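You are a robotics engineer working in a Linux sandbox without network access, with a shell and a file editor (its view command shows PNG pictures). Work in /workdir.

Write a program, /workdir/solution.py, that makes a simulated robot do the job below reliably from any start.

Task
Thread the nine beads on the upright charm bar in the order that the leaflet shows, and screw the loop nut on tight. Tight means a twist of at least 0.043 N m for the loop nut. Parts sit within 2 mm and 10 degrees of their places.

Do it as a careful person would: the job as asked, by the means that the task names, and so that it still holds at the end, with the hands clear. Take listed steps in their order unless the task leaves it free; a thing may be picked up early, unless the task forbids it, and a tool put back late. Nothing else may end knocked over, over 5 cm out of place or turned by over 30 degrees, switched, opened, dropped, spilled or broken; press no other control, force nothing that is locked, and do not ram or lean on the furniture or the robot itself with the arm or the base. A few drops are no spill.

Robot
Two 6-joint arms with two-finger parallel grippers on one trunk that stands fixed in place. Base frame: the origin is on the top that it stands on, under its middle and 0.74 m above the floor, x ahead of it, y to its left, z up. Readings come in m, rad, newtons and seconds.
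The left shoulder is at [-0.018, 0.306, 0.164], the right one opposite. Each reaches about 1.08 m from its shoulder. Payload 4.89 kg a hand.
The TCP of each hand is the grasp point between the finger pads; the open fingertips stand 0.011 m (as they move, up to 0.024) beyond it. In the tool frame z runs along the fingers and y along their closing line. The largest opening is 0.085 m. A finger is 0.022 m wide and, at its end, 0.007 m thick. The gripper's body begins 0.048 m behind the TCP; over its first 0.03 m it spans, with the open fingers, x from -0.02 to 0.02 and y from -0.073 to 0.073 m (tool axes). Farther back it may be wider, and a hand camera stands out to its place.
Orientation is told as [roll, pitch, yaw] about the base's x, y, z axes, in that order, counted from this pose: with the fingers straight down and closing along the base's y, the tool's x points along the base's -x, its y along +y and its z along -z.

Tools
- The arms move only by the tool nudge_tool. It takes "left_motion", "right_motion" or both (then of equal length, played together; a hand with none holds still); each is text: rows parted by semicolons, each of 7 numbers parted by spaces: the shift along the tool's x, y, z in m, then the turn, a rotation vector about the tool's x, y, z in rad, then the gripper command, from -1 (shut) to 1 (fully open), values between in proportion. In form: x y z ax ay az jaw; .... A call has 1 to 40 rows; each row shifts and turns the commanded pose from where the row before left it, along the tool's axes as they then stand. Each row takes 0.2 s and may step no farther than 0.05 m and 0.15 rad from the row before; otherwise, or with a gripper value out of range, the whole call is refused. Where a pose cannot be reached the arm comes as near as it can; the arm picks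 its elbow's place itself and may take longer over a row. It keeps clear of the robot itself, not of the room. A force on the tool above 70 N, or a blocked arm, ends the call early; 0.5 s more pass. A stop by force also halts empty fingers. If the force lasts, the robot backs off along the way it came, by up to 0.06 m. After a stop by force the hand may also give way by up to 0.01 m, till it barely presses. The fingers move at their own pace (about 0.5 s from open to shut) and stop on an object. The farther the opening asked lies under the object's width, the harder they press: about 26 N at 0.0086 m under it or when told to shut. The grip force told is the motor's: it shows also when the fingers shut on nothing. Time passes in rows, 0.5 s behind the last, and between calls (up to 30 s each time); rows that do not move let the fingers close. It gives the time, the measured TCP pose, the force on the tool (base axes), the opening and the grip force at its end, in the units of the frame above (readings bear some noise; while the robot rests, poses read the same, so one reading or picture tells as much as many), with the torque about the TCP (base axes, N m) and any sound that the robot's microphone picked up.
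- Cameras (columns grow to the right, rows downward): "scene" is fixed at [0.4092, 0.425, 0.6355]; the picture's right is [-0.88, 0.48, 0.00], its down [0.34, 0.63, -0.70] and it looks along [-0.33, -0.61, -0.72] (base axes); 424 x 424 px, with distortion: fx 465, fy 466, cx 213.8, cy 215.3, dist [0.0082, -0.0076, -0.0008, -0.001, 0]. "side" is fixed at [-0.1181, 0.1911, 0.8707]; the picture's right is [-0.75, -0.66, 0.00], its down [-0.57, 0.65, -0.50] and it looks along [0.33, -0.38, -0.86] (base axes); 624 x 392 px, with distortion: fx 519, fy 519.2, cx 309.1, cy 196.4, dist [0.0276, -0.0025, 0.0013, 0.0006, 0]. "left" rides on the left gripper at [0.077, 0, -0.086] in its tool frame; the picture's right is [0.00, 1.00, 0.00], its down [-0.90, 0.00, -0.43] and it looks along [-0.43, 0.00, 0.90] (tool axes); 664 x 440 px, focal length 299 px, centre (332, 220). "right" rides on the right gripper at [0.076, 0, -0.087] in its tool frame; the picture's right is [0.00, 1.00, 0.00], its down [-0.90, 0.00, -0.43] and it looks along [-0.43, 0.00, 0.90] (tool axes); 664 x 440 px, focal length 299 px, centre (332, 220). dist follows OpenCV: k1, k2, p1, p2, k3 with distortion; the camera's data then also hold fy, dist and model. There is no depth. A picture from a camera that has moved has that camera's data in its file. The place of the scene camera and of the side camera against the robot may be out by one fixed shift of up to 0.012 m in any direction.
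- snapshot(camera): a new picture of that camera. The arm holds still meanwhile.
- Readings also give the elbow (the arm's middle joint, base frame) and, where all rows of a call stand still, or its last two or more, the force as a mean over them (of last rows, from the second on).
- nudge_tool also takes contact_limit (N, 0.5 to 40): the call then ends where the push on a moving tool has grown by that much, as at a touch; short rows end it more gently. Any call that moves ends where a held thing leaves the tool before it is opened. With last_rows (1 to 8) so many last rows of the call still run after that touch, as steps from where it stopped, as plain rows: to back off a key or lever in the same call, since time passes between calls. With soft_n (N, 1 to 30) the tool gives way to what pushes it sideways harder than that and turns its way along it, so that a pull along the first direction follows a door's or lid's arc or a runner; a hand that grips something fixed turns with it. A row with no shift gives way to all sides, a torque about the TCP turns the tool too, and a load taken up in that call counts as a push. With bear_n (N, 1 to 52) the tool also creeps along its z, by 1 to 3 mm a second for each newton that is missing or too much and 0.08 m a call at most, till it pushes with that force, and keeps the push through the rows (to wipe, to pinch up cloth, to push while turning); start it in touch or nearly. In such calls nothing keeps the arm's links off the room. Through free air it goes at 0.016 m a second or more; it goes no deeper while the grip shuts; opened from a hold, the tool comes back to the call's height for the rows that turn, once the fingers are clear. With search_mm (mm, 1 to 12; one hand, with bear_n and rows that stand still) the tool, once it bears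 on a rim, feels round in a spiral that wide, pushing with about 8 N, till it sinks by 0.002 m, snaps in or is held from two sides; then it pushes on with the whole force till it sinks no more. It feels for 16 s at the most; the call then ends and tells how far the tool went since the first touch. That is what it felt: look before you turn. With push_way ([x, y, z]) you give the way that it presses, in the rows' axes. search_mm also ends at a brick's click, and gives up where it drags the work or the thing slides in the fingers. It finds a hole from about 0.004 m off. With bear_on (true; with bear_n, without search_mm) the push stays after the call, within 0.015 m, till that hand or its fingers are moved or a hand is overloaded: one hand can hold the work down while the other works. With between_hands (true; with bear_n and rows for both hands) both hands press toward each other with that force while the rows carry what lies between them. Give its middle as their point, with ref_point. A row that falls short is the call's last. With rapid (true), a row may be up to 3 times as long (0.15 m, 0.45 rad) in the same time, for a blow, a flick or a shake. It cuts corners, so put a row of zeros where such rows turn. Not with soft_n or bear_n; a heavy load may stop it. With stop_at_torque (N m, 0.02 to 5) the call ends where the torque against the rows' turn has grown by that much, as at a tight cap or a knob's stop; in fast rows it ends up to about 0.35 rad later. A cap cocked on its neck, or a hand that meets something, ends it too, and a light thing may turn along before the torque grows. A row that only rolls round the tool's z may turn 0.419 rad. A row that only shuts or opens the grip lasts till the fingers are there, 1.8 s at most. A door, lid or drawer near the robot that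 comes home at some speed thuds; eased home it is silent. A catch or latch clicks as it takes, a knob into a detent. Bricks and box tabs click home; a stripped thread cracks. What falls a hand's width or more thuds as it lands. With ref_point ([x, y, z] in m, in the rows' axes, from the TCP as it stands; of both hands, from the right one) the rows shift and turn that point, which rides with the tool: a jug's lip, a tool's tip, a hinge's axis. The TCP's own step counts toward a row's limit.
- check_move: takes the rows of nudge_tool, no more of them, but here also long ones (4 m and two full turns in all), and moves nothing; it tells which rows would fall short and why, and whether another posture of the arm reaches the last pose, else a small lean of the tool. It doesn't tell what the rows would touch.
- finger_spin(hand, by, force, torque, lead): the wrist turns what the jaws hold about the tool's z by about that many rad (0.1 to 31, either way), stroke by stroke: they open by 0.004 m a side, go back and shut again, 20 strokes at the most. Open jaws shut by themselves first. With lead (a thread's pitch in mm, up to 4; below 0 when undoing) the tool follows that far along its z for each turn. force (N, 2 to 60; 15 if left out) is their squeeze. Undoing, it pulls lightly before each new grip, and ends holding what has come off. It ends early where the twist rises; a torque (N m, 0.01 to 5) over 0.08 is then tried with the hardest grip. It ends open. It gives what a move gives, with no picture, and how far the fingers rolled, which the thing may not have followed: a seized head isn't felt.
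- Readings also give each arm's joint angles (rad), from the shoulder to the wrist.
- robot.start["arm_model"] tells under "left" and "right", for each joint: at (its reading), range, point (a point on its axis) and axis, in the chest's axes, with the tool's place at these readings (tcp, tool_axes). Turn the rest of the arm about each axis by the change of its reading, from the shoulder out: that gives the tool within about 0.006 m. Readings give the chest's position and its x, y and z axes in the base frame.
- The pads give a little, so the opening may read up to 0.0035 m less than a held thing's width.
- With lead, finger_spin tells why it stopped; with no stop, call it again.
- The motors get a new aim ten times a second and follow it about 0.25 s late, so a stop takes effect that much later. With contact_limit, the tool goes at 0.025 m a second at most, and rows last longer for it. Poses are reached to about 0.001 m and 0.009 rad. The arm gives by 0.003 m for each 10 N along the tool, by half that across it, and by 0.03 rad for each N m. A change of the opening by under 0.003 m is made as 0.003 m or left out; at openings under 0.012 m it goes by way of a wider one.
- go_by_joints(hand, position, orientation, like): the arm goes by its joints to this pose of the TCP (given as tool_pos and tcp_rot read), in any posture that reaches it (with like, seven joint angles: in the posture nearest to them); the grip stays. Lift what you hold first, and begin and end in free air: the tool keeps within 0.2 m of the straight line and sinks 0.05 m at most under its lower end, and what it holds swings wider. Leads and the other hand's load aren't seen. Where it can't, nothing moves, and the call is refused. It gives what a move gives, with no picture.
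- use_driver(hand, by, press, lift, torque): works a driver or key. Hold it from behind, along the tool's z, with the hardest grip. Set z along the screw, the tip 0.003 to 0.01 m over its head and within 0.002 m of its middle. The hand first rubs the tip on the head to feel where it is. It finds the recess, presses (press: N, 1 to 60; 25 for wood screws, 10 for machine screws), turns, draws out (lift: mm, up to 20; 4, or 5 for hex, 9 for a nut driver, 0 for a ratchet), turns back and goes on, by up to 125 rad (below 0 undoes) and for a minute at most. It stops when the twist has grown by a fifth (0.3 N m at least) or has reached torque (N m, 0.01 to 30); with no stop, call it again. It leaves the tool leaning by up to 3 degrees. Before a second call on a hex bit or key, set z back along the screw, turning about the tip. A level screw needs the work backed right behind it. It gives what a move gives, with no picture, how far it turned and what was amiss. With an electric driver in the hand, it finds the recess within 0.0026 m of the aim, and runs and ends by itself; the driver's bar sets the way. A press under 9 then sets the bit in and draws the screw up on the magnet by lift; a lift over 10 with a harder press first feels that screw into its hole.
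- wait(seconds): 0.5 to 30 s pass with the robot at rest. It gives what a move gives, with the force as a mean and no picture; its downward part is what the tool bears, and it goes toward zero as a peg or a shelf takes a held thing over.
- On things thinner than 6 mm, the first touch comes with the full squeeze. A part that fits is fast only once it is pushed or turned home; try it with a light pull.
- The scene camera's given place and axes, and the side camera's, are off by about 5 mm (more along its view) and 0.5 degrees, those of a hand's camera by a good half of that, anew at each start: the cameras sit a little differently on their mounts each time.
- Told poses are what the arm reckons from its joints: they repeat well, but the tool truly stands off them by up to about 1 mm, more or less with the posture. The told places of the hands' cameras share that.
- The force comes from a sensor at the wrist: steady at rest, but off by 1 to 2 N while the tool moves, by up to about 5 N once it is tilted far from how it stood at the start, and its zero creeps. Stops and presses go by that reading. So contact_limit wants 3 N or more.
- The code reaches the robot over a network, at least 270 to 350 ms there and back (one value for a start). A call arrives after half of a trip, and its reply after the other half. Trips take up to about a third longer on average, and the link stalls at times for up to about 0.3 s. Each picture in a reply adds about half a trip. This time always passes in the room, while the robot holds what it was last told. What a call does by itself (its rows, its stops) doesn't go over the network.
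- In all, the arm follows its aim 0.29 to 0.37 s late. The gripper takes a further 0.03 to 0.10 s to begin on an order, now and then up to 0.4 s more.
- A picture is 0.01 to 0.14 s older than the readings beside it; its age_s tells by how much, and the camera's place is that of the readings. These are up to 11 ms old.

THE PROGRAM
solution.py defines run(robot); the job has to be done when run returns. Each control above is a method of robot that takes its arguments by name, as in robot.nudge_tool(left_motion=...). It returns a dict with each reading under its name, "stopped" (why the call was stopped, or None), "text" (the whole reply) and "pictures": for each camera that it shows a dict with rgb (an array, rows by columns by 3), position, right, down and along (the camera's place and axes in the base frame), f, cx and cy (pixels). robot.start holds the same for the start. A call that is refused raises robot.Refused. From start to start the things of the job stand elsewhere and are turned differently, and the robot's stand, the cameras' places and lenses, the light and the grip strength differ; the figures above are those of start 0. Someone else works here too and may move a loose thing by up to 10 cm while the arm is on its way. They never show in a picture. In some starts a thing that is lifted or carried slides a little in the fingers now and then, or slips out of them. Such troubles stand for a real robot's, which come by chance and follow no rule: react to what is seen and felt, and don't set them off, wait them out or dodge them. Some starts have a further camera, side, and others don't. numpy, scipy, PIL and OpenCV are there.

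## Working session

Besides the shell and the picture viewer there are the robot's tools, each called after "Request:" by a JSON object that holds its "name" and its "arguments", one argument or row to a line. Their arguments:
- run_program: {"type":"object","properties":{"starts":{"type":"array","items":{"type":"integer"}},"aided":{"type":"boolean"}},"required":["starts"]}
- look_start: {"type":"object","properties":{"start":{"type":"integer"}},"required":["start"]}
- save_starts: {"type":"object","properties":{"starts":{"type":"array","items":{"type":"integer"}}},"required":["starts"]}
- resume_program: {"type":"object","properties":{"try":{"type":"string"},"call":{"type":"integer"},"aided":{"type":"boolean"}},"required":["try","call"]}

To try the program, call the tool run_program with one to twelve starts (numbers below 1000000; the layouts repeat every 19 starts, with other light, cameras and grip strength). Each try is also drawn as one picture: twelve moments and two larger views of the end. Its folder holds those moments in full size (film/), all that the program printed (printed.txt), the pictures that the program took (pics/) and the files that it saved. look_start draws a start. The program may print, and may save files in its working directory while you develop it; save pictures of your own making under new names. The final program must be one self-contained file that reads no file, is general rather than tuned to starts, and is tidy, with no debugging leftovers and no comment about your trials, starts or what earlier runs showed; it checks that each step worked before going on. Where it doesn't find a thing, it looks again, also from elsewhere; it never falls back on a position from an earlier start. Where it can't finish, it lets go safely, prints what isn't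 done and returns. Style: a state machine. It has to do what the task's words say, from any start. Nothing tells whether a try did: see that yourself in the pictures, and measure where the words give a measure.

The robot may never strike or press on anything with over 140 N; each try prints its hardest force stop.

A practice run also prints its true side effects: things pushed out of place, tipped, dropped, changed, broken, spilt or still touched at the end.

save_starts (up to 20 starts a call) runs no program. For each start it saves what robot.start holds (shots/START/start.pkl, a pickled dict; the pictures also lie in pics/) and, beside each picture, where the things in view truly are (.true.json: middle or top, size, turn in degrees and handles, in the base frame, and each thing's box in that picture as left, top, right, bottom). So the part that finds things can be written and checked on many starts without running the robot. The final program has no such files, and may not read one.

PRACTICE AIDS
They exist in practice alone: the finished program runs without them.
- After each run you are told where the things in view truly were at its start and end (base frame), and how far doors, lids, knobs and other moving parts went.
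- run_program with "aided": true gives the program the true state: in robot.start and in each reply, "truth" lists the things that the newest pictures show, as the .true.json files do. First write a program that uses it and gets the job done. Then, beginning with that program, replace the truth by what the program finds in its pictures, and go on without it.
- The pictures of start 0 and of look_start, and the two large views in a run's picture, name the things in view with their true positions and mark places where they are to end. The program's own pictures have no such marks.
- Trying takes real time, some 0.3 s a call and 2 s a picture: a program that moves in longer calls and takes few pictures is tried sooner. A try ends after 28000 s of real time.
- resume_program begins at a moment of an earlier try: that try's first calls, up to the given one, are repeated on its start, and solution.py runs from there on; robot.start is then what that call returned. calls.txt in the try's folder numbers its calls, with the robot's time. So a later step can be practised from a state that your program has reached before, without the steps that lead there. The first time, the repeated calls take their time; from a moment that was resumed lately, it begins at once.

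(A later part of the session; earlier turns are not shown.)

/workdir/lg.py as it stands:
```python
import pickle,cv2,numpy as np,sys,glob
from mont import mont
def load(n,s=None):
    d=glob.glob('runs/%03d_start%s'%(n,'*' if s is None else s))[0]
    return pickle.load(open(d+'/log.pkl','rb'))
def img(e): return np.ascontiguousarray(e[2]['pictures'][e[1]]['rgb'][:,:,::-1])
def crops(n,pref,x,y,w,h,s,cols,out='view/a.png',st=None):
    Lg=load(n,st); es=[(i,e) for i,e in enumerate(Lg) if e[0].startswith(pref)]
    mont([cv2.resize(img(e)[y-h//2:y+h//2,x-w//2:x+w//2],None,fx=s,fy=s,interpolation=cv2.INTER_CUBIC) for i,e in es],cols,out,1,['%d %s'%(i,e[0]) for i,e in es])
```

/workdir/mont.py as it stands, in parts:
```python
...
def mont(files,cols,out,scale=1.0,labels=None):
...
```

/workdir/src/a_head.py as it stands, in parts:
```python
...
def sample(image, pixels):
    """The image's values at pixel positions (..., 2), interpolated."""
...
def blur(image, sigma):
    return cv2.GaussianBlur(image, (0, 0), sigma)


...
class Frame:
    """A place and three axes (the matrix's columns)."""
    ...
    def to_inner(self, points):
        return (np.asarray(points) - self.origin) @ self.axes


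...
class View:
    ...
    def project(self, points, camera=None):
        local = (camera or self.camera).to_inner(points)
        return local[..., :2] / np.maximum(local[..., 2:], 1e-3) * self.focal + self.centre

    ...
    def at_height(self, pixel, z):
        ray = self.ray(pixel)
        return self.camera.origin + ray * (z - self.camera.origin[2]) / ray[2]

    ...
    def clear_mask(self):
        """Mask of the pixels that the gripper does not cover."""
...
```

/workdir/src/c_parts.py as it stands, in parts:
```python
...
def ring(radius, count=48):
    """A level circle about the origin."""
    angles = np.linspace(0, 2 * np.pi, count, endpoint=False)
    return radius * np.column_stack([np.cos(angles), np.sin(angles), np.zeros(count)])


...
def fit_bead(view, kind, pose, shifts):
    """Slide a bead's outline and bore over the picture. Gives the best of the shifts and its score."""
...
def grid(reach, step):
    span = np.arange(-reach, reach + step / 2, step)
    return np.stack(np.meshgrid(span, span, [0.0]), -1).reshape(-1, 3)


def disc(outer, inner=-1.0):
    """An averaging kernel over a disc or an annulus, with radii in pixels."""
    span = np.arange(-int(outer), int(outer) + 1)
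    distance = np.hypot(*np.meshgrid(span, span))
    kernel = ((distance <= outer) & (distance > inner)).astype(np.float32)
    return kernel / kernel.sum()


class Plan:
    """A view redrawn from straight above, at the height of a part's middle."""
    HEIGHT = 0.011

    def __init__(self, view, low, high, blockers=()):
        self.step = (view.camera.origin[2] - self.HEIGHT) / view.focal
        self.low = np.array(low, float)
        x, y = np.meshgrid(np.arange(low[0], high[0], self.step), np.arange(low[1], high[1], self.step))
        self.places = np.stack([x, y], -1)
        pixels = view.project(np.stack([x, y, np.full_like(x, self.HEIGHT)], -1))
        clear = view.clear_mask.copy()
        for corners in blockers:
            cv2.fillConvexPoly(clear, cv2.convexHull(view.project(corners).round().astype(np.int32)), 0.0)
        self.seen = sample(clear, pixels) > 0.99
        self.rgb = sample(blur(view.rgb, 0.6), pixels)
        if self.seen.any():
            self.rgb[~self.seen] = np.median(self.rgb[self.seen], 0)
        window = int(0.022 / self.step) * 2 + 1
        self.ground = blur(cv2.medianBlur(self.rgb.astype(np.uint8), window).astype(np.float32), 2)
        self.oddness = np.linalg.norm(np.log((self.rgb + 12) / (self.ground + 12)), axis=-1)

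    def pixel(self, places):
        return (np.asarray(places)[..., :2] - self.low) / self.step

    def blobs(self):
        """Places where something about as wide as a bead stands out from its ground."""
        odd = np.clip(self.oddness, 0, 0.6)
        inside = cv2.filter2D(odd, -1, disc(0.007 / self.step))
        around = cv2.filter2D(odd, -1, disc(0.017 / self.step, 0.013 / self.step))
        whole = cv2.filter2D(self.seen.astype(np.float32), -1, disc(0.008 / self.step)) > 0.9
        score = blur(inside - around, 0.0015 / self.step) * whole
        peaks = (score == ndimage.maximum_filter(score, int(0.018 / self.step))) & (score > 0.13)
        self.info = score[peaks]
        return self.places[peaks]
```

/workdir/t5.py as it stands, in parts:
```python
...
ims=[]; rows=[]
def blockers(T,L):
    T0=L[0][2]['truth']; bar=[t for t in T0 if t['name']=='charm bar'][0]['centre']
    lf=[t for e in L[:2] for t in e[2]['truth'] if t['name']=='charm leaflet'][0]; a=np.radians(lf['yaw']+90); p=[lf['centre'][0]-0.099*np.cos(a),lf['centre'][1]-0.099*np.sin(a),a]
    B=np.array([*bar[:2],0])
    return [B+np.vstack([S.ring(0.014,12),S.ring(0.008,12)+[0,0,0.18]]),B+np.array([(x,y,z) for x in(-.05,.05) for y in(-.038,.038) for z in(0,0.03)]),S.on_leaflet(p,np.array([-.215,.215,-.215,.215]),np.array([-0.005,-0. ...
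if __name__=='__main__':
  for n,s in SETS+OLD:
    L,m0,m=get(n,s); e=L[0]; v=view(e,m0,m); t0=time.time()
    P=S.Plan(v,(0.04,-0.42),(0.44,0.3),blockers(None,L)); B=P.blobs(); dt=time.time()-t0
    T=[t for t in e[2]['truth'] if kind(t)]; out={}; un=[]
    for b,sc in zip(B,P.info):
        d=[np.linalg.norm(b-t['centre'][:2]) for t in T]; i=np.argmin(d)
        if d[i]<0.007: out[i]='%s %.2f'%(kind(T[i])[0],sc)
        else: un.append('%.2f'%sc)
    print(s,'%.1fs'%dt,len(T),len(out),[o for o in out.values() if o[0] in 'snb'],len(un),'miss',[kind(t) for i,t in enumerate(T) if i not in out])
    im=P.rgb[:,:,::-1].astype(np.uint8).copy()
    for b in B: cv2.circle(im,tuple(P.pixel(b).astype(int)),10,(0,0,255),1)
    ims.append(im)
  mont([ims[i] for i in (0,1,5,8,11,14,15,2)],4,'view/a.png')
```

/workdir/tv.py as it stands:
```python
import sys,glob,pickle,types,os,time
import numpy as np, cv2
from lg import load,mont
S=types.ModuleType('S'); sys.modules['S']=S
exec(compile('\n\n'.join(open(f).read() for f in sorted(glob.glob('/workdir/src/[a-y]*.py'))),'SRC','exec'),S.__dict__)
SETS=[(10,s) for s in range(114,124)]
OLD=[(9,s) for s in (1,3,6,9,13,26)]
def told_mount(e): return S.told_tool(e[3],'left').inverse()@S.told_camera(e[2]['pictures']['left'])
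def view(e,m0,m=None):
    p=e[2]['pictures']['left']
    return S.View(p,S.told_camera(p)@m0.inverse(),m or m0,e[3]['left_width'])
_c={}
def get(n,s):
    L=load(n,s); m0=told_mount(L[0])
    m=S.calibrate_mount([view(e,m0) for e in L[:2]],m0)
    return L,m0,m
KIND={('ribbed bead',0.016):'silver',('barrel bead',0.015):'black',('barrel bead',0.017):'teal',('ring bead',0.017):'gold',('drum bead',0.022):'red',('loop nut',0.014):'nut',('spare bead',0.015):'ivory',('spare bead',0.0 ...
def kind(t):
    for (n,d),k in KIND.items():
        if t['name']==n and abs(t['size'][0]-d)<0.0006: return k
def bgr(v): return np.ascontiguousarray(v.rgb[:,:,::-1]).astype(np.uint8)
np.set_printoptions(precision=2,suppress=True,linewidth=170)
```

View /workdir/view/a.png

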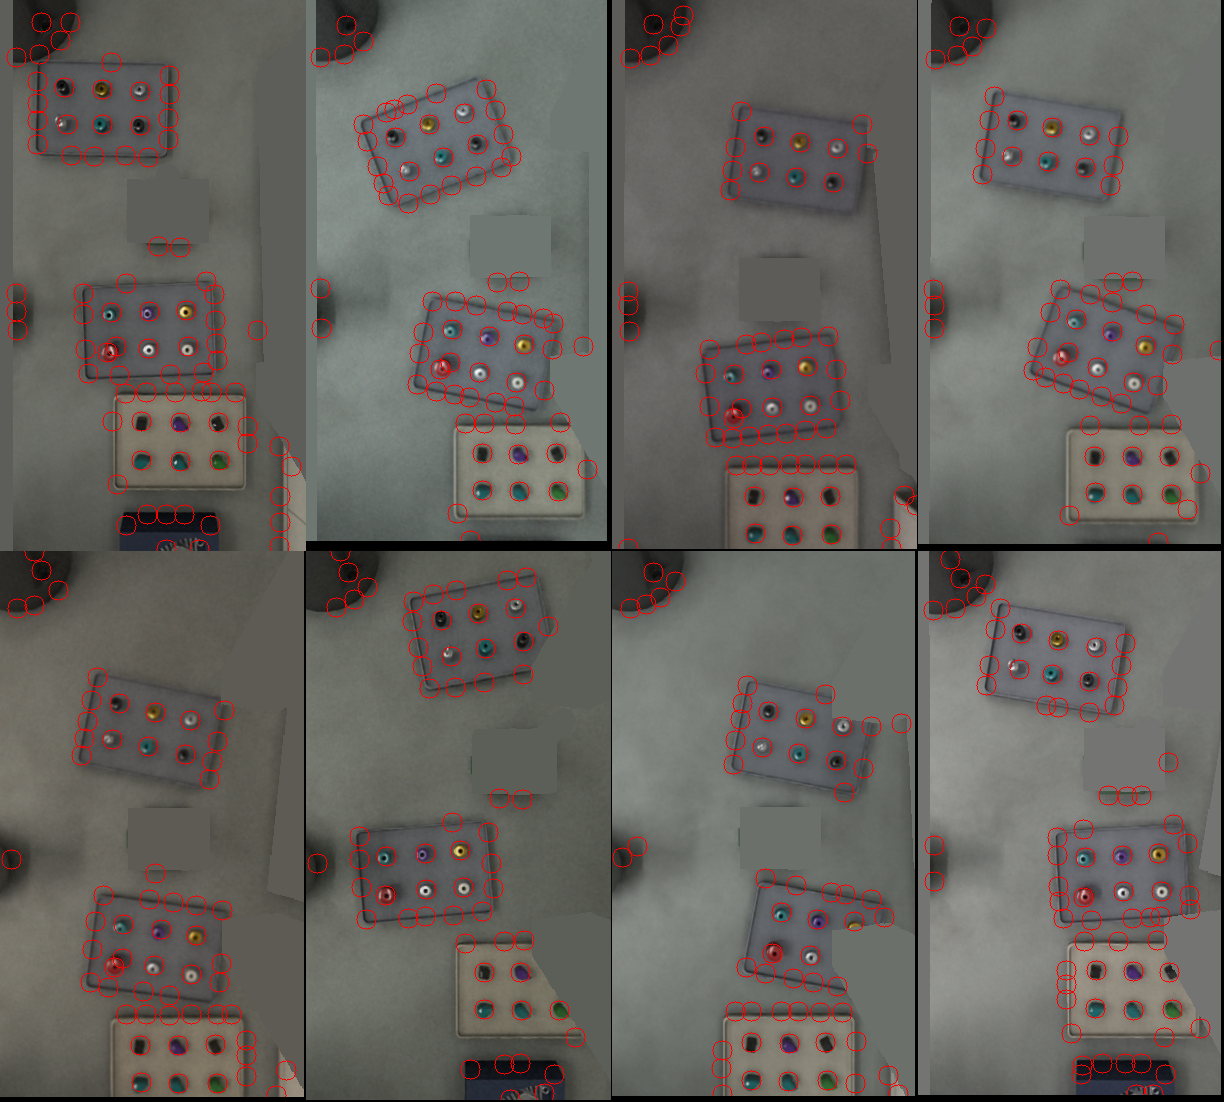

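```bash
cd /workdir; python3 - <<'EOF'
s=open('src/c_parts.py').read()
a=s.index("def disc(outer")
s=s[:a]+'''class Plan:
    """A view redrawn from straight above, at the height of a part's middle."""
    HEIGHT = 0.012

    def __init__(self, view, low, high, blockers=()):
        self.step = (view.camera.origin[2] - self.HEIGHT) / view.focal
        self.low = np.array(low, float)
        x, y = np.meshgrid(np.arange(low[0], high[0], self.step), np.arange(low[1], high[1], self.step))
        self.places = np.stack([x, y], -1)
        pixels = view.project(np.stack([x, y, np.full_like(x, self.HEIGHT)], -1))
        clear = view.clear_mask.copy()
        for corners in blockers:
            cv2.fillConvexPoly(clear, cv2.convexHull(view.project(corners).round().astype(np.int32)), 0.0)
        self.seen = sample(clear, pixels) > 0.99
        self.rgb = sample(blur(view.rgb, 0.6), pixels)
        nearest = ndimage.distance_transform_edt(~self.seen, return_distances=False, return_indices=True)
        window = int(0.024 / self.step) * 2 + 1
        filled = np.where(self.seen[..., None], self.rgb, np.median(self.rgb[self.seen], 0))
        self.ground = blur(cv2.medianBlur(filled.astype(np.uint8), window).astype(np.float32), 2)
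        self.relative = np.where(self.seen[..., None], (self.rgb + 6) / (self.ground + 6), 1).astype(np.float32)

    def pixel(self, places):
        return (np.asarray(places)[..., :2] - self.low) / self.step

    def blobs(self):
        """Round patches about as wide as a bead: the colour's name and the place of each."""
        hue, saturation, value = cv2.split(cv2.cvtColor(self.relative, cv2.COLOR_RGB2HSV))
        coloured = np.clip((saturation - 0.22) / 0.15, 0, 1) * np.clip((value - 0.35) / 0.15, 0, 1)
        evidence = {name: coloured * (np.abs((hue - angle + 180) % 360 - 180) < 24) for name, angle in HUES.items()}
        evidence["black"] = np.clip((0.8 - value) / 0.25, 0, 1) * (1 - coloured)
        evidence["pale"] = np.clip((value - 1.05) / 0.3, 0, 1) * (1 - coloured)
        found = []
        for name, patch in evidence.items():
            sigma = (0.007 if name == "red" else 0.005) / self.step
            xx, xy, yy = (ndimage.gaussian_filter(patch, sigma, order) for order in ((0, 2), (1, 1), (2, 0)))
            roundness = -((xx + yy) / 2 + np.hypot((xx - yy) / 2, xy)) * sigma ** 2
            peaks = (roundness == ndimage.maximum_filter(roundness, int(3 * sigma))) & self.seen
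            peaks &= roundness > (0.04 if name == "pale" else 0.1)
            found += [(score + (name in HUES), name, place) for score, place in zip(roundness[peaks], self.places[peaks])]
        kept = []
        self.info = []
        for score, name, place in sorted(found, key=lambda blob: -blob[0]):
            if all(np.linalg.norm(place - other) > 0.012 for _, other in kept):
                kept.append((name, place))
                self.info.append(score)
        return kept
'''
s=s.replace("        nearest = ndimage.distance_transform_edt(~self.seen, return_distances=False, return_indices=True)\n","")
open('src/c_parts.py','w').write(s)
s=open('t5.py').read()
s=s[:s.index("if __name__")]+'''if __name__=='__main__':
  from collections import defaultdict
  for n,s in SETS+OLD:
    L,m0,m=get(n,s); e=L[0]; v=view(e,m0,m); t0=time.time()
    P=S.Plan(v,(0.04,-0.42),(0.44,0.3),blockers(None,L)); B=P.blobs(); dt=time.time()-t0
    T=[t for t in e[2]['truth'] if kind(t)]; out={}; un=[]
    for (nm,b),sc in zip(B,P.info):
        d=[np.linalg.norm(b-t['centre'][:2]) for t in T]; i=np.argmin(d)
        if d[i]<0.01: out[i]='%s%s%.2f/%d'%(kind(T[i])[0],nm[0],sc%1,d[i]*1000)
        else: un.append('%s%.2f'%(nm[0],sc%1))
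    print(s,' '.join(sorted(out.values())),'miss',[kind(t) for i,t in enumerate(T) if i not in out],'|',' '.join(u for u in un if u[0] in 'bp'))
    im=P.rgb[:,:,::-1].astype(np.uint8).copy()
    for nm,b in B: cv2.circle(im,tuple(P.pixel(b).astype(int)),10,(0,0,255) if nm=='pale' else (255,255,0),1)
    ims.append(im)
  mont([ims[i] for i in (0,1,5,8)],4,'view/a.png')
'''
open('t5.py','w').write(s)
EOF
python3 t5.py
```

```text
114 bb0.20/6 bb0.24/3 gg0.25/4 gg0.26/2 ip0.25/1 np0.15/1 pp0.13/5 rr0.26/5 sp0.16/4 sp0.23/2 tt0.15/5 tt0.23/3 miss [] | p0.26 b0.25 b0.23 b0.23 b0.21 b0.20 p0.18 b0.17 b0.17 b0.17 p0.15 p0.15 p0.13 p0.13 p0.11 b0.10 b0.10 p0.09 p0.09 p0.08 p0.07 p0.05 p0.04
115 bb0.19/4 bb0.24/2 gg0.28/1 gg0.29/2 ip0.26/3 np0.25/3 pp0.23/3 rr0.29/4 sp0.19/4 sp0.25/2 tt0.18/3 tt0.27/2 miss [] | p0.26 b0.25 b0.25 b0.24 b0.24 p0.17 b0.12 b0.12 b0.10 p0.10 p0.08 p0.08 p0.07 p0.05 p0.05 p0.05 p0.04 p0.04 p0.04 p0.04
116 bb0.21/7 bb0.24/1 gg0.26/5 gg0.27/1 ip0.23/3 np0.18/1 pp0.26/4 rr0.27/5 sp0.17/6 sp0.23/2 tt0.20/6 tt0.24/1 miss [] | p0.25 b0.25 b0.24 b0.23 b0.22 b0.19 b0.17 b0.16 b0.15 b0.14 p0.12 p0.11 p0.10 p0.09 p0.09 p0.08 p0.06 p0.05 p0.05 p0.04 p0.04 p0.04
117 bb0.21/2 bb0.27/2 gg0.26/2 gg0.29/2 ip0.24/3 np0.23/1 pp0.23/4 rr0.27/6 sp0.19/3 sp0.23/2 tt0.20/6 tt0.26/3 miss [] | p0.28 b0.25 b0.22 b0.22 b0.22 b0.22 p0.21 b0.13 b0.12 b0.11 b0.11 p0.10 p0.08 p0.08 p0.07 p0.05 p0.05
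118 bb0.22/2 bb0.27/1 gg0.26/3 gg0.29/2 ip0.25/2 np0.25/1 pp0.17/4 rr0.26/6 sp0.19/4 sp0.22/3 tt0.18/5 tt0.28/2 miss [] | p0.29 b0.24 b0.23 b0.23 b0.22 p0.17 p0.15 b0.11 b0.11 b0.11 p0.11 p0.11 p0.10 p0.10 b0.10 b0.10 p0.07 p0.05 p0.05 p0.04 p0.04
119 bb0.21/3 bb0.28/3 gg0.29/3 gg0.30/0 ip0.29/2 np0.29/2 pp0.20/4 rr0.27/4 sp0.19/3 sp0.28/2 tt0.20/4 tt0.30/2 miss [] | p0.30 b0.25 b0.23 b0.22 b0.22 p0.20 b0.20 b0.15 p0.14 b0.13 b0.12 b0.12 b0.10 p0.10 p0.06 p0.06 p0.05 p0.04
120 bb0.23/4 bb0.29/5 gg0.23/2 gg0.32/2 ip0.26/1 np0.26/3 pp0.22/2 rr0.24/5 sp0.19/3 sp0.23/4 tt0.20/3 tt0.29/5 miss [] | p0.31 b0.24 b0.23 b0.23 b0.22 p0.22 b0.20 p0.16 b0.16 b0.14 b0.14 b0.14 b0.13 b0.11 b0.11 p0.10 p0.10 p0.06 p0.05 p0.04
121 bb0.26/1 bb0.27/2 gg0.26/0 gg0.28/1 ip0.24/3 np0.25/1 pp0.25/4 rr0.28/5 sp0.17/5 sp0.21/1 tt0.20/5 tt0.28/2 miss [] | p0.30 b0.23 b0.22 b0.22 b0.21 p0.21 b0.20 p0.17 b0.15 b0.13 b0.12 b0.12 p0.07 p0.05 p0.04
122 bb0.19/5 bb0.23/2 gg0.28/2 gg0.30/3 ip0.28/4 np0.24/2 pp0.25/2 rr0.27/5 sp0.21/6 sp0.28/3 tt0.17/4 tt0.28/2 miss [] | p0.27 b0.25 b0.25 b0.24 b0.24 p0.18 p0.07 p0.07 p0.07 p0.06 p0.06 p0.05 p0.05 p0.04 p0.04 p0.04 p0.04
123 bb0.24/3 bb0.28/4 gg0.29/0 gg0.32/1 ip0.27/3 np0.25/2 pp0.22/4 rr0.27/4 sp0.17/3 sp0.24/3 tt0.16/4 tt0.28/3 miss [] | p0.29 b0.23 b0.22 b0.22 b0.22 b0.21 p0.20 b0.15 b0.12 b0.12 p0.11 b0.10 p0.09
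1 bb0.22/1 bb0.26/1 gg0.26/1 gg0.30/4 ip0.28/2 np0.29/3 pp0.23/3 rr0.27/7 sp0.20/7 sp0.27/1 tt0.21/4 tt0.29/1 miss [] | p0.25 b0.23 b0.23 p0.12 p0.12 p0.12 b0.11 p0.06 p0.06 p0.05 p0.04 p0.04
3 bb0.23/3 bb0.28/1 gg0.27/2 gg0.29/1 ip0.27/2 np0.28/3 pp0.25/2 rr0.28/4 sp0.20/5 sp0.23/4 tt0.22/4 tt0.29/2 miss [] | p0.26 b0.24 b0.24 b0.23 p0.18 b0.13 p0.13 b0.12 b0.12 p0.09 p0.06 p0.06 p0.06 p0.05 p0.05
6 bb0.25/4 bb0.29/4 gg0.29/2 gg0.30/2 ip0.26/1 np0.26/3 pp0.20/3 rr0.26/4 sp0.17/2 sp0.25/3 tt0.19/2 tt0.29/4 miss [] | p0.25 b0.25 b0.23 b0.23 p0.16 p0.13 b0.13 b0.13 b0.12 b0.11 b0.10 p0.09 p0.07 p0.06 p0.06 p0.05 p0.05 p0.05
9 bb0.27/0 bb0.27/1 gg0.25/4 gg0.26/2 ip0.25/2 np0.24/1 pp0.25/1 rr0.28/4 sp0.16/6 sp0.19/4 tt0.20/3 tt0.29/1 miss [] | p0.24 b0.25 b0.22 b0.22 p0.18 p0.15 b0.13 b0.12 b0.11 p0.09 p0.07 p0.04
13 bb0.21/6 bb0.23/3 gg0.23/4 gg0.26/3 ip0.25/2 np0.23/2 pp0.13/5 rr0.26/2 sp0.14/1 sp0.22/3 tt0.18/4 tt0.23/3 miss [] | p0.25 b0.25 b0.25 b0.18 b0.16 b0.13 p0.13 p0.13 p0.12 b0.10 p0.10 p0.08 p0.07 p0.07 p0.06 p0.05 p0.05 p0.05 p0.05 p0.05 p0.04 p0.04 p0.04
26 bb0.28/3 bb0.30/1 gg0.21/9 gg0.29/2 np0.24/1 pp0.28/1 rr0.29/2 sp0.21/1 sp0.22/2 tt0.22/3 tt0.30/3 miss ['ivory'] | p0.25 b0.24 b0.22 b0.22 p0.14 b0.12 p0.12 b0.11 b0.11 p0.07 p0.06 p0.05 p0.05
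```

View /workdir/view/a.png

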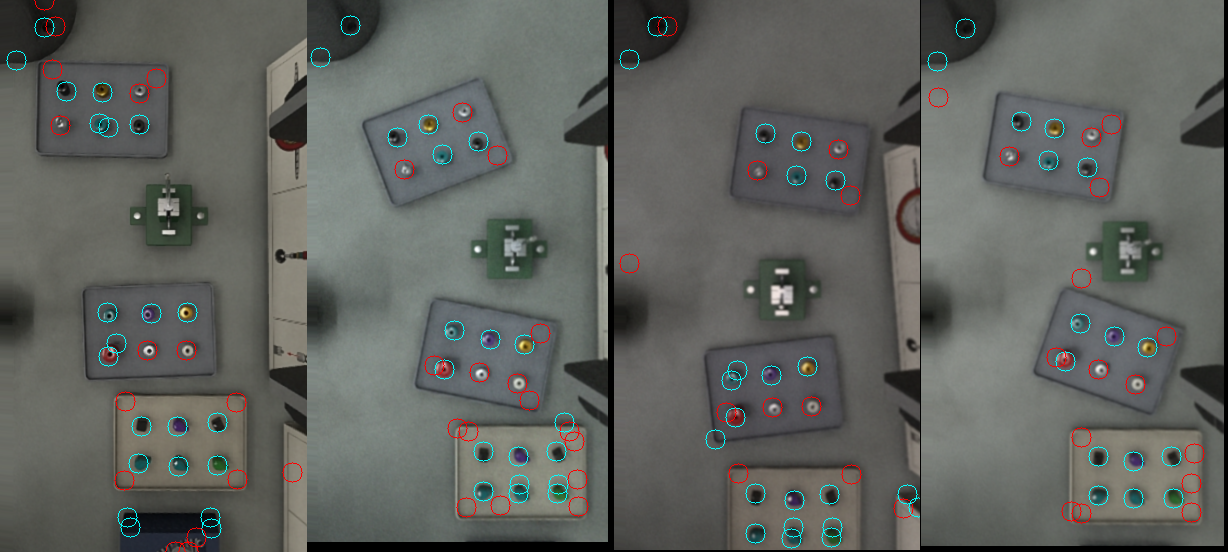

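```bash
cd /workdir; cat > t6.py <<'EOF'
from tv import *
from t5 import blockers
from collections import defaultdict
F=defaultdict(list)
for n,s in SETS+OLD:
    L,m0,m=get(n,s); v=view(L[0],m0,m); bl=blockers(None,L)
    P0=S.Plan(v,(0.04,-0.42),(0.44,0.3),bl); table=np.median(P0.rgb[P0.seen],0)
    for e in L:
        if not e[0].startswith(('hover','pre')): continue
        v=view(e,m0,m); c=v.tool.origin[:2]; P=S.Plan(v,c-0.08,c+0.08,bl); B=P.blobs(); T=[t for t in e[2]['truth'] if kind(t) or 'stone'==t['name'][-5:]]
        for (nm,b),sc in zip(B,P.info):
            if np.linalg.norm(b-c)>(0.015 if 'stone' not in e[0] else 0.07): continue
            d=[np.linalg.norm(b-t['centre'][:2]) for t in T]+[1]; i=np.argmin(d)
            k=(kind(T[i]) or 'stone') if d[i]<0.012 else 'none'
            g=S.sample(P.ground,P.pixel(b)); 
            for h in (('silver','ivory') if nm=='pale' else (nm,)):
                if h=='green': continue
                pose=S.Frame(np.array([*b,0.004+S.SIZES[h][1]/2]),np.eye(3))
                d1,ed,ho=S.fit_bead(v,h,pose,S.grid(0.006,0.0005)); pose.origin+=d1
                top=pose.origin+S.UP*S.SIZES[h][1]/2
                face=np.median(S.sample(v.rgb,v.project(top+np.vstack([S.ring(0.0045),S.ring(0.0055)]))),0)
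                rim=np.log(S.sample(v.grey,v.project(top+S.ring(0.0074,128)))+12); A=abs(np.fft.rfft(rim))/64
                err=(pose.origin[:2]-T[i]['centre'][:2])*1000 if k!='none' else [0,0]
                F[(e[0][:3],k,nm,h)].append([sc%1,ed,ho,face.mean()/g.mean(),np.log(face[2]/face[0]*g[0]/g[2]),np.log(face[2]/face[0]*table[0]/table[2]),np.log(g[2]/g[1]*table[1]/table[2]),*err,A[16],10+A[10:30].argmax()])
print('blob edge hollow bright BRground BRtable trayness ex ey A16 peak')
for k in sorted(F):
    if k[0]=='pre' and k[2]!='pale' and k[1]!='black': continue
    A=np.array(F[k]); print(*k,len(A),' '.join('%.2f/%.2f'%(a,b) for a,b in zip(A.min(0),A.max(0))),np.median(A,0)[[7,8,10]])
EOF
python3 t6.py
```

```text
blob edge hollow bright BRground BRtable trayness ex ey A16 peak
hov black black black 31 0.13/0.32 0.55/0.74 0.10/0.95 0.36/0.55 -0.13/-0.05 -0.07/0.01 0.06/0.08 -2.37/1.18 -1.69/1.18 0.00/0.03 10.00/21.00 [-0.6   0.35 11.  ]
hov gold gold gold 37 0.11/0.27 0.53/0.88 0.18/1.27 0.86/1.18 -1.72/-1.33 -1.67/-1.28 0.05/0.07 -1.66/0.89 -0.77/1.78 0.00/0.03 10.00/20.00 [-0.43  0.03 11.  ]
hov ivory pale ivory 16 0.06/0.24 0.35/0.91 0.17/1.14 1.60/1.98 -0.16/-0.12 -0.09/-0.05 0.05/0.08 -2.24/0.77 -1.21/1.03 0.00/0.05 10.00/20.00 [-0.67  0.34 12.  ]
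hov ivory pale silver 16 0.06/0.24 0.56/0.97 -0.24/1.15 1.29/1.99 -0.16/-0.11 -0.09/-0.05 0.05/0.08 -2.87/3.16 -0.79/1.53 0.00/0.05 10.00/17.00 [ 1.27  0.35 12.  ]
hov none black black 4 0.11/0.31 0.31/0.65 -0.10/0.34 0.34/0.66 0.06/0.44 -0.07/0.41 -0.07/-0.02 0.00/0.00 0.00/0.00 0.02/0.03 10.00/16.00 [ 0.  0. 13.]
hov none pale ivory 55 0.04/0.18 0.22/0.94 -0.11/0.65 0.55/2.52 -0.30/0.04 -0.15/0.09 -0.08/0.21 0.00/0.00 0.00/0.00 0.00/0.05 10.00/16.00 [ 0.  0. 11.]
hov none pale silver 55 0.04/0.18 0.23/0.92 -0.06/0.65 0.70/2.48 -0.31/0.05 -0.15/0.09 -0.08/0.21 0.00/0.00 0.00/0.00 0.00/0.07 10.00/21.00 [ 0.  0. 11.]
hov nut pale ivory 17 0.14/0.29 0.44/0.55 -0.09/0.07 0.90/1.26 -0.07/0.00 0.00/0.07 0.06/0.08 -1.38/2.05 -3.80/-0.49 0.00/0.04 10.00/15.00 [ 0.62 -2.26 12.  ]
hov nut pale silver 17 0.14/0.29 0.49/0.64 -0.13/0.13 0.92/1.39 -0.09/-0.03 -0.02/0.06 0.06/0.08 -0.88/3.04 -3.30/1.45 0.00/0.02 10.00/15.00 [ 1.21  0.02 13.  ]
hov purple purple purple 20 0.24/0.30 0.50/0.63 0.66/0.90 0.84/0.91 0.26/0.30 0.35/0.39 0.07/0.11 -1.10/0.59 -0.54/0.74 0.00/0.03 10.00/14.00 [-0.21 -0.03 11.  ]
hov red red red 20 0.28/0.32 0.53/0.71 0.18/1.08 0.73/0.90 -1.32/-0.98 -1.28/-0.95 0.05/0.08 -1.40/0.66 -0.26/1.04 0.00/0.01 10.00/19.00 [-0.39  0.25 11.  ]
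hov silver pale ivory 37 0.11/0.25 0.39/0.69 0.45/1.21 1.43/1.81 -0.11/-0.05 -0.03/0.01 0.04/0.08 -4.60/-1.43 -1.13/1.69 0.01/0.22 10.00/16.00 [-2.36 -0.05 16.  ]
hov silver pale silver 37 0.11/0.25 0.77/1.02 0.58/1.40 1.41/1.81 -0.11/-0.05 -0.03/0.01 0.04/0.08 -2.10/0.07 -1.13/1.04 0.01/0.20 10.00/16.00 [-0.71  0.21 16.  ]
hov stone black black 12 0.26/0.31 0.52/0.68 -0.06/0.40 0.34/0.72 -0.03/0.05 -0.12/-0.08 -0.08/-0.04 -3.26/1.32 -1.91/0.64 0.00/0.03 10.00/14.00 [-1.11 -0.13 12.5 ]
hov stone purple purple 6 0.24/0.28 0.47/0.53 -0.05/0.08 0.69/0.77 0.30/0.41 0.19/0.29 -0.07/-0.06 -0.41/1.90 -1.82/0.28 0.01/0.02 10.00/18.00 [ 0.81 -0.3  11.  ]
hov stone teal teal 14 0.22/0.27 0.46/0.61 -0.05/0.08 0.63/0.84 0.40/1.06 0.28/0.91 -0.09/-0.07 -4.37/2.40 -2.68/2.84 0.00/0.03 10.00/12.00 [-0.46  0.47 10.5 ]
hov teal teal teal 38 0.23/0.27 0.50/0.60 0.65/1.05 0.84/0.96 0.64/1.01 0.74/1.09 0.05/0.08 -1.67/0.57 -1.31/1.04 0.00/0.03 10.00/16.00 [-0.46  0.1  11.  ]
pre black black black 31 0.26/0.29 0.45/0.66 0.71/1.06 0.45/0.55 -0.17/-0.08 -0.10/-0.02 0.06/0.08 -2.61/0.45 -1.08/1.29 0.00/0.02 10.00/21.00 [-0.59  0.16 12.  ]
pre ivory pale ivory 10 0.22/0.23 0.69/0.84 0.77/1.05 1.71/1.88 -0.16/-0.13 -0.09/-0.06 0.06/0.08 -1.96/0.73 -0.44/0.66 0.00/0.02 10.00/21.00 [-0.63  0.05 11.5 ]
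pre ivory pale silver 10 0.22/0.23 0.75/0.87 0.81/1.09 1.71/1.88 -0.16/-0.14 -0.09/-0.06 0.06/0.08 0.54/2.73 -0.44/0.66 0.00/0.04 10.00/28.00 [ 1.87  0.25 15.  ]
pre nut pale ivory 15 0.14/0.19 0.40/0.50 -0.11/0.23 0.98/1.41 -0.07/-0.02 -0.01/0.04 0.05/0.07 -1.49/5.77 -4.48/1.33 0.00/0.03 10.00/16.00 [ 1.32  0.02 12.  ]
pre nut pale silver 15 0.14/0.19 0.52/0.63 -0.01/0.28 1.08/1.36 -0.09/-0.04 -0.02/0.01 0.05/0.07 1.75/5.11 -2.27/1.56 0.00/0.04 10.00/15.00 [ 3.06 -0.04 11.  ]
pre silver pale ivory 32 0.19/0.24 0.49/0.63 0.68/1.28 1.45/1.80 -0.12/-0.04 -0.03/0.00 0.04/0.08 -4.59/-1.41 -0.81/0.95 0.05/0.20 15.00/16.00 [-3.23 -0.03 16.  ]
pre silver pale silver 32 0.19/0.24 0.71/0.94 0.81/1.38 1.44/1.78 -0.11/-0.04 -0.04/-0.00 0.04/0.08 -2.25/0.59 -0.81/0.95 0.04/0.23 14.00/16.00 [-0.99  0.04 16.  ]
```

```bash
cd /workdir; cat > src/d_bar.py <<'EOF'
# --------------------------------------------------------------------------- the bar

def find_glint(view, guess, reach):
    """The pixel of the bright streak on the bar's threaded end, within reach (m) of a guess, and its strength."""
    centre = view.project(guess)
    radius = reach * view.focal / np.linalg.norm(guess - view.camera.origin)
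    light = (view.grey / 255) ** 2.2
    response = ndimage.gaussian_filter(light, (2.0, 1.1)) - ndimage.gaussian_filter(light, (3.5, 3.0))
    pixels = centre + grid(radius, 0.2)[:, :2]
    values = sample(response, pixels) * (np.linalg.norm(pixels - centre, axis=1) <= radius)
    near = np.linalg.norm(pixels - pixels[values.argmax()], axis=1) < 4
    weights = np.maximum(values - 0.5 * values.max(), 0) * near
    return weights @ pixels / weights.sum(), values.max() / np.median(light)


def meeting_point(origins, rays):
    """The point nearest to all the lines, and its largest distance from one of them."""
    across = [np.eye(3) - np.outer(ray, ray) / (ray @ ray) for ray in rays]
    point = np.linalg.solve(sum(across), sum(a @ origin for a, origin in zip(across, origins)))
    return point, max(np.linalg.norm(a @ (point - origin)) for a, origin in zip(across, origins))
EOF
cat > t7.py <<'EOF'
from tv import *
for n,s in SETS+OLD:
    L,m0,m=get(n,s); bar=np.array([t for t in L[0][2]['truth'] if t['name']=='charm bar'][0]['centre']); bar[2]=0.172
    vs=[view(e,m0,m) for e in L if e[0] in('tip','cal')]
    G=[S.find_glint(v,bar,0.009) for v in vs]
    p,err=S.meeting_point([v.camera.origin for v in vs],[v.ray(g[0]) for v,g in zip(vs,G)])
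    print(s,(p-bar)*1000,'%.2f'%(err*1000),np.array([g[1] for g in G]),(vs[0].at_height(G[0][0],0.172)-bar)[:2]*1000)
for n,s in OLD:
    L,m0,m=get(n,s); bar=np.array([t for t in L[0][2]['truth'] if t['name']=='charm bar'][0]['centre']); bar[2]=0.172
    out=[];ih=[]
    for e in L:
        if e[0].startswith(('above','after')):
            v=view(e,m0,m); g,st=S.find_glint(v,bar,0.008); out.append('%s(%.1f %.1f|%.1f)'%(e[0][1],*(v.at_height(g,0.172)-bar)[:2]*1000,st))
            if e[0]=='above nut' or (e[0]=='after silver' and len(out)>10):
                d,ed,ho=S.fit_bead(v,'silver',S.Frame(np.array([*bar[:2],0.164 if s!=1 else 0.156]),np.eye(3)),S.grid(0.007,0.0002)); out.append('S(%.1f %.1f|%.2f)'%(*d[:2]*1000,ed))
        k=e[0][6:]
        if e[0].startswith('above') and k!='nut':
            t=min([t for t in e[2]['truth'] if kind(t)==k],key=lambda t:np.linalg.norm(t['centre']-v.tool.origin)); p=np.array(t['centre'])
            d,ed,ho=S.fit_bead(v,k,S.Frame(p,np.eye(3)),S.grid(0.003,0.0002)); ih.append('%s(%.1f %.1f|%.2f %.2f)'%(k[0],d[0]*1000,v.tool.to_inner(p+d)[1]*1000,ed,ho))
    print(s,' '.join(out)); print('   ',' '.join(ih))
EOF
python3 t7.py
```

```text
114 [-0.85 -1.39 -2.76] 0.29 [1.46 1.19 1.4 ] [-2.66 -1.22]
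115 [-0.82 -1.02 -2.97] 0.15 [2.27 0.97 1.59] [-2.2 -0.9]
116 [-1.6  -1.5  -0.58] 0.37 [2.54 1.27 2.06] [-1.6  -1.55]
117 [-1.58 -0.98 -0.35] 0.85 [2.15 1.34 2.19] [-1.6  -0.84]
118 [-1.11 -0.88 -1.26] 0.26 [2.42 1.23 1.86] [-1.63 -0.71]
119 [-1.67 -1.33 -1.98] 0.78 [1.51 0.76 1.11] [-2.55 -0.92]
120 [-1.63 -1.38  0.11] 0.46 [1.19 0.72 1.03] [-1.64 -1.47]
121 [-0.75 -0.9  -2.77] 0.30 [2.02 1.13 2.07] [-1.98 -0.79]
122 [-1.75 -0.48 -3.03] 0.30 [1.11 0.38 1.34] [-3.26 -0.43]
123 [-1.62 -1.08 -0.19] 0.39 [1.48 0.74 1.38] [-1.4  -1.08]
1 [-0.86  0.04 -1.61] 1.77 [1.12 0.28 0.71] [-2.69 -0.37]
3 [-0.96 -1.37 -3.25] 0.43 [1.75 1.1  1.35] [-2.36 -1.03]
6 [-0.45 -1.55 -1.21] 1.12 [2.2  0.61 1.71] [-0.56 -1.34]
9 [-1.08 -0.97 -2.15] 0.54 [2.14 1.37 1.71] [-2.   -1.09]
13 [-1.2  -1.16 -2.22] 1.01 [2.47 1.19 1.96] [-2.22 -1.26]
26 [-0.84 -1.23 -2.66] 0.68 [1.93 0.64 1.85] [-2.14 -1.03]
1 b(-2.5 -0.3|1.0) f(-2.4 -0.7|1.0) b(-2.6 -0.6|1.0) f(-3.0 -0.6|1.2) b(-2.9 -0.6|1.1) f(-2.2 -0.7|1.0) b(-2.4 -0.7|1.2) f(-2.8 -2.0|1.0) b(-3.2 -1.7|1.3) f(-2.5 -2.1|1.1) b(-2.5 -2.2|1.2) f(-2.3 -2.4|1.0) b(-2.4 -2.4|1.2) f(-2.8 -2.9|1.0) b(-2.7 -3.1|1.0) f(-3.5 -2.7|0.9) S(-1.8 -3.0|0.56) b(-3.3 -2.8|0.8) S(-1.4 -3.2|0.56)
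    s(-2.0 0.0|0.63 0.27) b(-2.4 1.1|0.81 0.49) t(-1.4 0.9|0.71 0.51) r(-1.4 0.1|0.64 0.82) t(-1.4 0.8|0.72 0.56) g(-1.4 -0.1|0.79 0.31) b(-0.8 0.9|0.76 0.43) s(-2.2 0.5|0.63 0.28)
3 b(-2.4 -1.3|2.1) f(-2.3 -1.3|1.8) b(-2.5 -1.3|2.0) f(-2.1 -1.6|1.8) b(-2.5 -1.5|1.8) f(-2.1 -1.4|1.8) b(-2.5 -1.4|2.1) f(-2.7 -1.7|1.9) b(-2.3 -1.5|1.7) f(-2.0 -1.7|1.8) b(-2.6 -1.6|1.8) f(-2.5 -1.7|1.8) b(-2.2 -1.9|2.0) f(-2.4 -1.7|1.8) b(-1.9 -2.2|1.8) f(-2.2 -1.8|1.9) b(-2.4 -1.7|2.1) f(-2.1 -1.7|1.9) S(-4.8 -0.8|0.54) b(-2.0 -1.0|2.1) S(-3.4 1.8|0.54)
    s(-0.8 -0.2|0.62 0.31) b(-1.6 -0.8|0.83 0.34) g(0.0 -0.1|0.89 0.30) t(-1.2 -0.2|0.73 0.43) r(-2.0 0.0|0.69 0.77) t(-1.6 -0.2|0.73 0.50) g(-1.0 0.2|0.88 0.26) b(-0.8 -0.6|0.82 0.42) s(-2.0 0.4|0.58 0.32)
6 b(-0.9 -1.1|2.4) f(-0.6 -1.2|2.1) b(-0.8 -1.2|2.3) f(-0.7 -1.1|2.2) b(-1.2 -1.3|2.3) f(-0.6 -1.6|2.1) b(-0.7 -1.8|2.1) f(-1.3 -1.8|2.0) b(-1.3 -1.8|2.2) f(-1.4 -1.8|2.0) b(-1.2 -1.9|2.2) f(-1.1 -3.4|2.2) b(-1.3 -3.4|2.2) f(-1.2 -3.7|2.1) b(-1.0 -3.3|2.2) f(-0.9 -3.5|2.4) b(-1.0 -3.8|2.2) f(-1.1 -3.3|2.1) S(-3.0 -2.8|0.57) b(-0.7 -3.5|2.0) S(-2.8 -2.8|0.59)
    s(0.4 0.1|0.65 0.37) b(1.2 -0.1|0.96 0.51) g(0.2 0.1|0.84 0.40) t(1.2 -0.1|0.82 0.52) r(1.0 -0.1|0.79 0.87) t(1.0 -0.2|0.83 0.51) g(1.2 -0.2|0.86 0.37) b(1.4 -0.3|0.98 0.53) s(0.6 0.3|0.61 0.32)
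9 b(-2.2 -1.2|2.1) f(-2.3 -1.1|2.1) b(-2.2 -1.1|2.2) f(-2.1 -1.1|2.3) b(-2.3 -0.9|2.5) f(-2.1 -1.1|2.2) b(-2.1 -1.3|2.3) f(-2.1 -1.1|2.5) b(-2.3 -1.3|2.6) f(-2.2 -1.1|2.5) b(-1.7 -1.5|2.4) f(-2.1 -1.3|2.2) b(-2.0 -1.5|2.5) f(-1.9 -1.5|2.3) b(-2.2 -1.5|2.3) f(-2.0 -1.3|2.5) b(-1.7 -1.5|2.7) f(-1.4 -1.5|2.4) S(-3.8 -1.0|0.65) b(-1.9 -1.0|2.2) S(-0.4 -0.2|0.60)
    s(-0.4 0.1|0.66 0.39) b(-0.4 -0.3|0.97 0.63) g(-0.4 -0.1|0.89 0.43) t(0.8 0.5|0.78 0.41) r(-0.4 -0.1|0.83 0.84) t(-0.2 -0.1|0.83 0.48) g(-0.8 -0.1|0.87 0.38) b(-0.6 0.0|0.94 0.69) s(-0.8 -0.0|0.65 0.34)
13 b(-2.6 -1.3|2.5) f(-2.3 -1.4|2.4) b(-2.0 -1.3|2.5) f(-2.2 -1.3|2.5) b(-2.7 -1.4|2.7) f(-2.3 -1.8|2.4) b(-2.2 -1.9|2.5) f(-2.2 -1.7|2.3) b(-2.0 -2.1|2.5) f(-2.2 -1.5|2.6) b(-1.9 -1.9|2.6) f(-1.7 -1.9|2.4) b(-2.2 -1.7|2.5) f(-2.0 -1.9|2.4) b(-2.0 -1.8|2.4) f(-2.0 -1.6|2.4) b(-2.2 -1.8|2.4) f(-2.3 -1.8|2.6) S(-4.4 -1.4|0.61) b(-2.1 -1.8|2.4) S(-4.4 -0.0|0.67)
    s(-1.2 0.7|0.59 0.44) b(0.0 -0.2|0.98 0.53) g(-1.4 -0.1|0.96 0.40) t(-0.4 -0.1|0.93 0.53) r(-0.4 -0.2|0.90 0.75) t(-0.2 -0.3|0.85 0.48) g(-0.2 0.1|0.96 0.40) b(-0.4 -0.2|1.03 0.58) s(-1.0 0.1|0.59 0.36)
26 b(-2.4 -1.0|2.0) f(-2.4 -2.3|2.1) b(-2.5 -2.0|1.9) f(-2.7 -2.7|2.1) b(-3.0 -2.5|2.1) f(-2.8 -2.7|2.1) b(-3.0 -2.6|2.0) f(-2.0 -3.8|2.2) b(-1.8 -3.9|2.3) f(-1.7 -3.8|2.0) b(-1.8 -3.7|2.1) f(-1.7 -3.8|1.6) b(-2.1 -3.6|1.9) f(-1.8 -3.8|2.2) b(-2.1 -3.9|2.1) f(-2.1 -3.6|2.2) b(-1.9 -3.8|1.9) f(-2.1 -3.4|1.9) S(-4.4 -3.4|0.61) b(-1.4 -2.4|2.3) S(-3.2 -0.8|0.64)
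    s(-0.6 0.2|0.60 0.36) b(-1.0 0.2|0.85 0.60) g(-1.0 -0.1|0.90 0.39) t(-0.4 0.4|0.73 0.49) r(-1.2 0.2|0.81 0.94) t(-0.2 0.2|0.70 0.51) g(-0.6 -0.1|0.88 0.38) b(-1.2 0.3|0.86 0.59) s(-1.6 0.2|0.61 0.36)
```

```bash
cd /workdir; cat > t8.py <<'EOF'
from tv import *
ims=[];lab=[]
def loop(c,yaw,r=0.0052,n=24):
    a=np.linspace(0,2*np.pi,n,endpoint=False)
    return c+r*np.column_stack([np.cos(a)*np.cos(yaw),np.cos(a)*np.sin(yaw),np.sin(a)])
for tag in ('pre nut','at nut','above nut'):
  for n,s in OLD:
    L,m0,m=get(n,s); e=[e for e in L if e[0]==tag][0]; v=view(e,m0,m); t=[t for t in e[2]['truth'] if kind(t)=='nut'][0]
    c=np.array(t['centre'])-[0.0006,0,0]; px=v.project(c).round().astype(int); r=27 if tag[0]=='p' else 36; f=220/(2*r)
    im=cv2.resize(np.clip(bgr(v)[px[1]-r:px[1]+r,px[0]-r:px[0]+r]*1.4,0,255).astype(np.uint8),(220,220),interpolation=cv2.INTER_CUBIC)
    for p in v.project(np.vstack([loop(c+[0,0,0.0065],np.radians(t['yaw'])),c+S.ring(0.007,16)-[0,0,0.013]])): cv2.circle(im,tuple(((p-px+r+0.5)*f-0.5).round().astype(int)),1,(0,0,255),-1)
    ims.append(im); lab.append((s,t['yaw']))
mont(ims,6,'view/a.png',1,lab)
EOF
python3 t8.py
```

```text
(no output)
```

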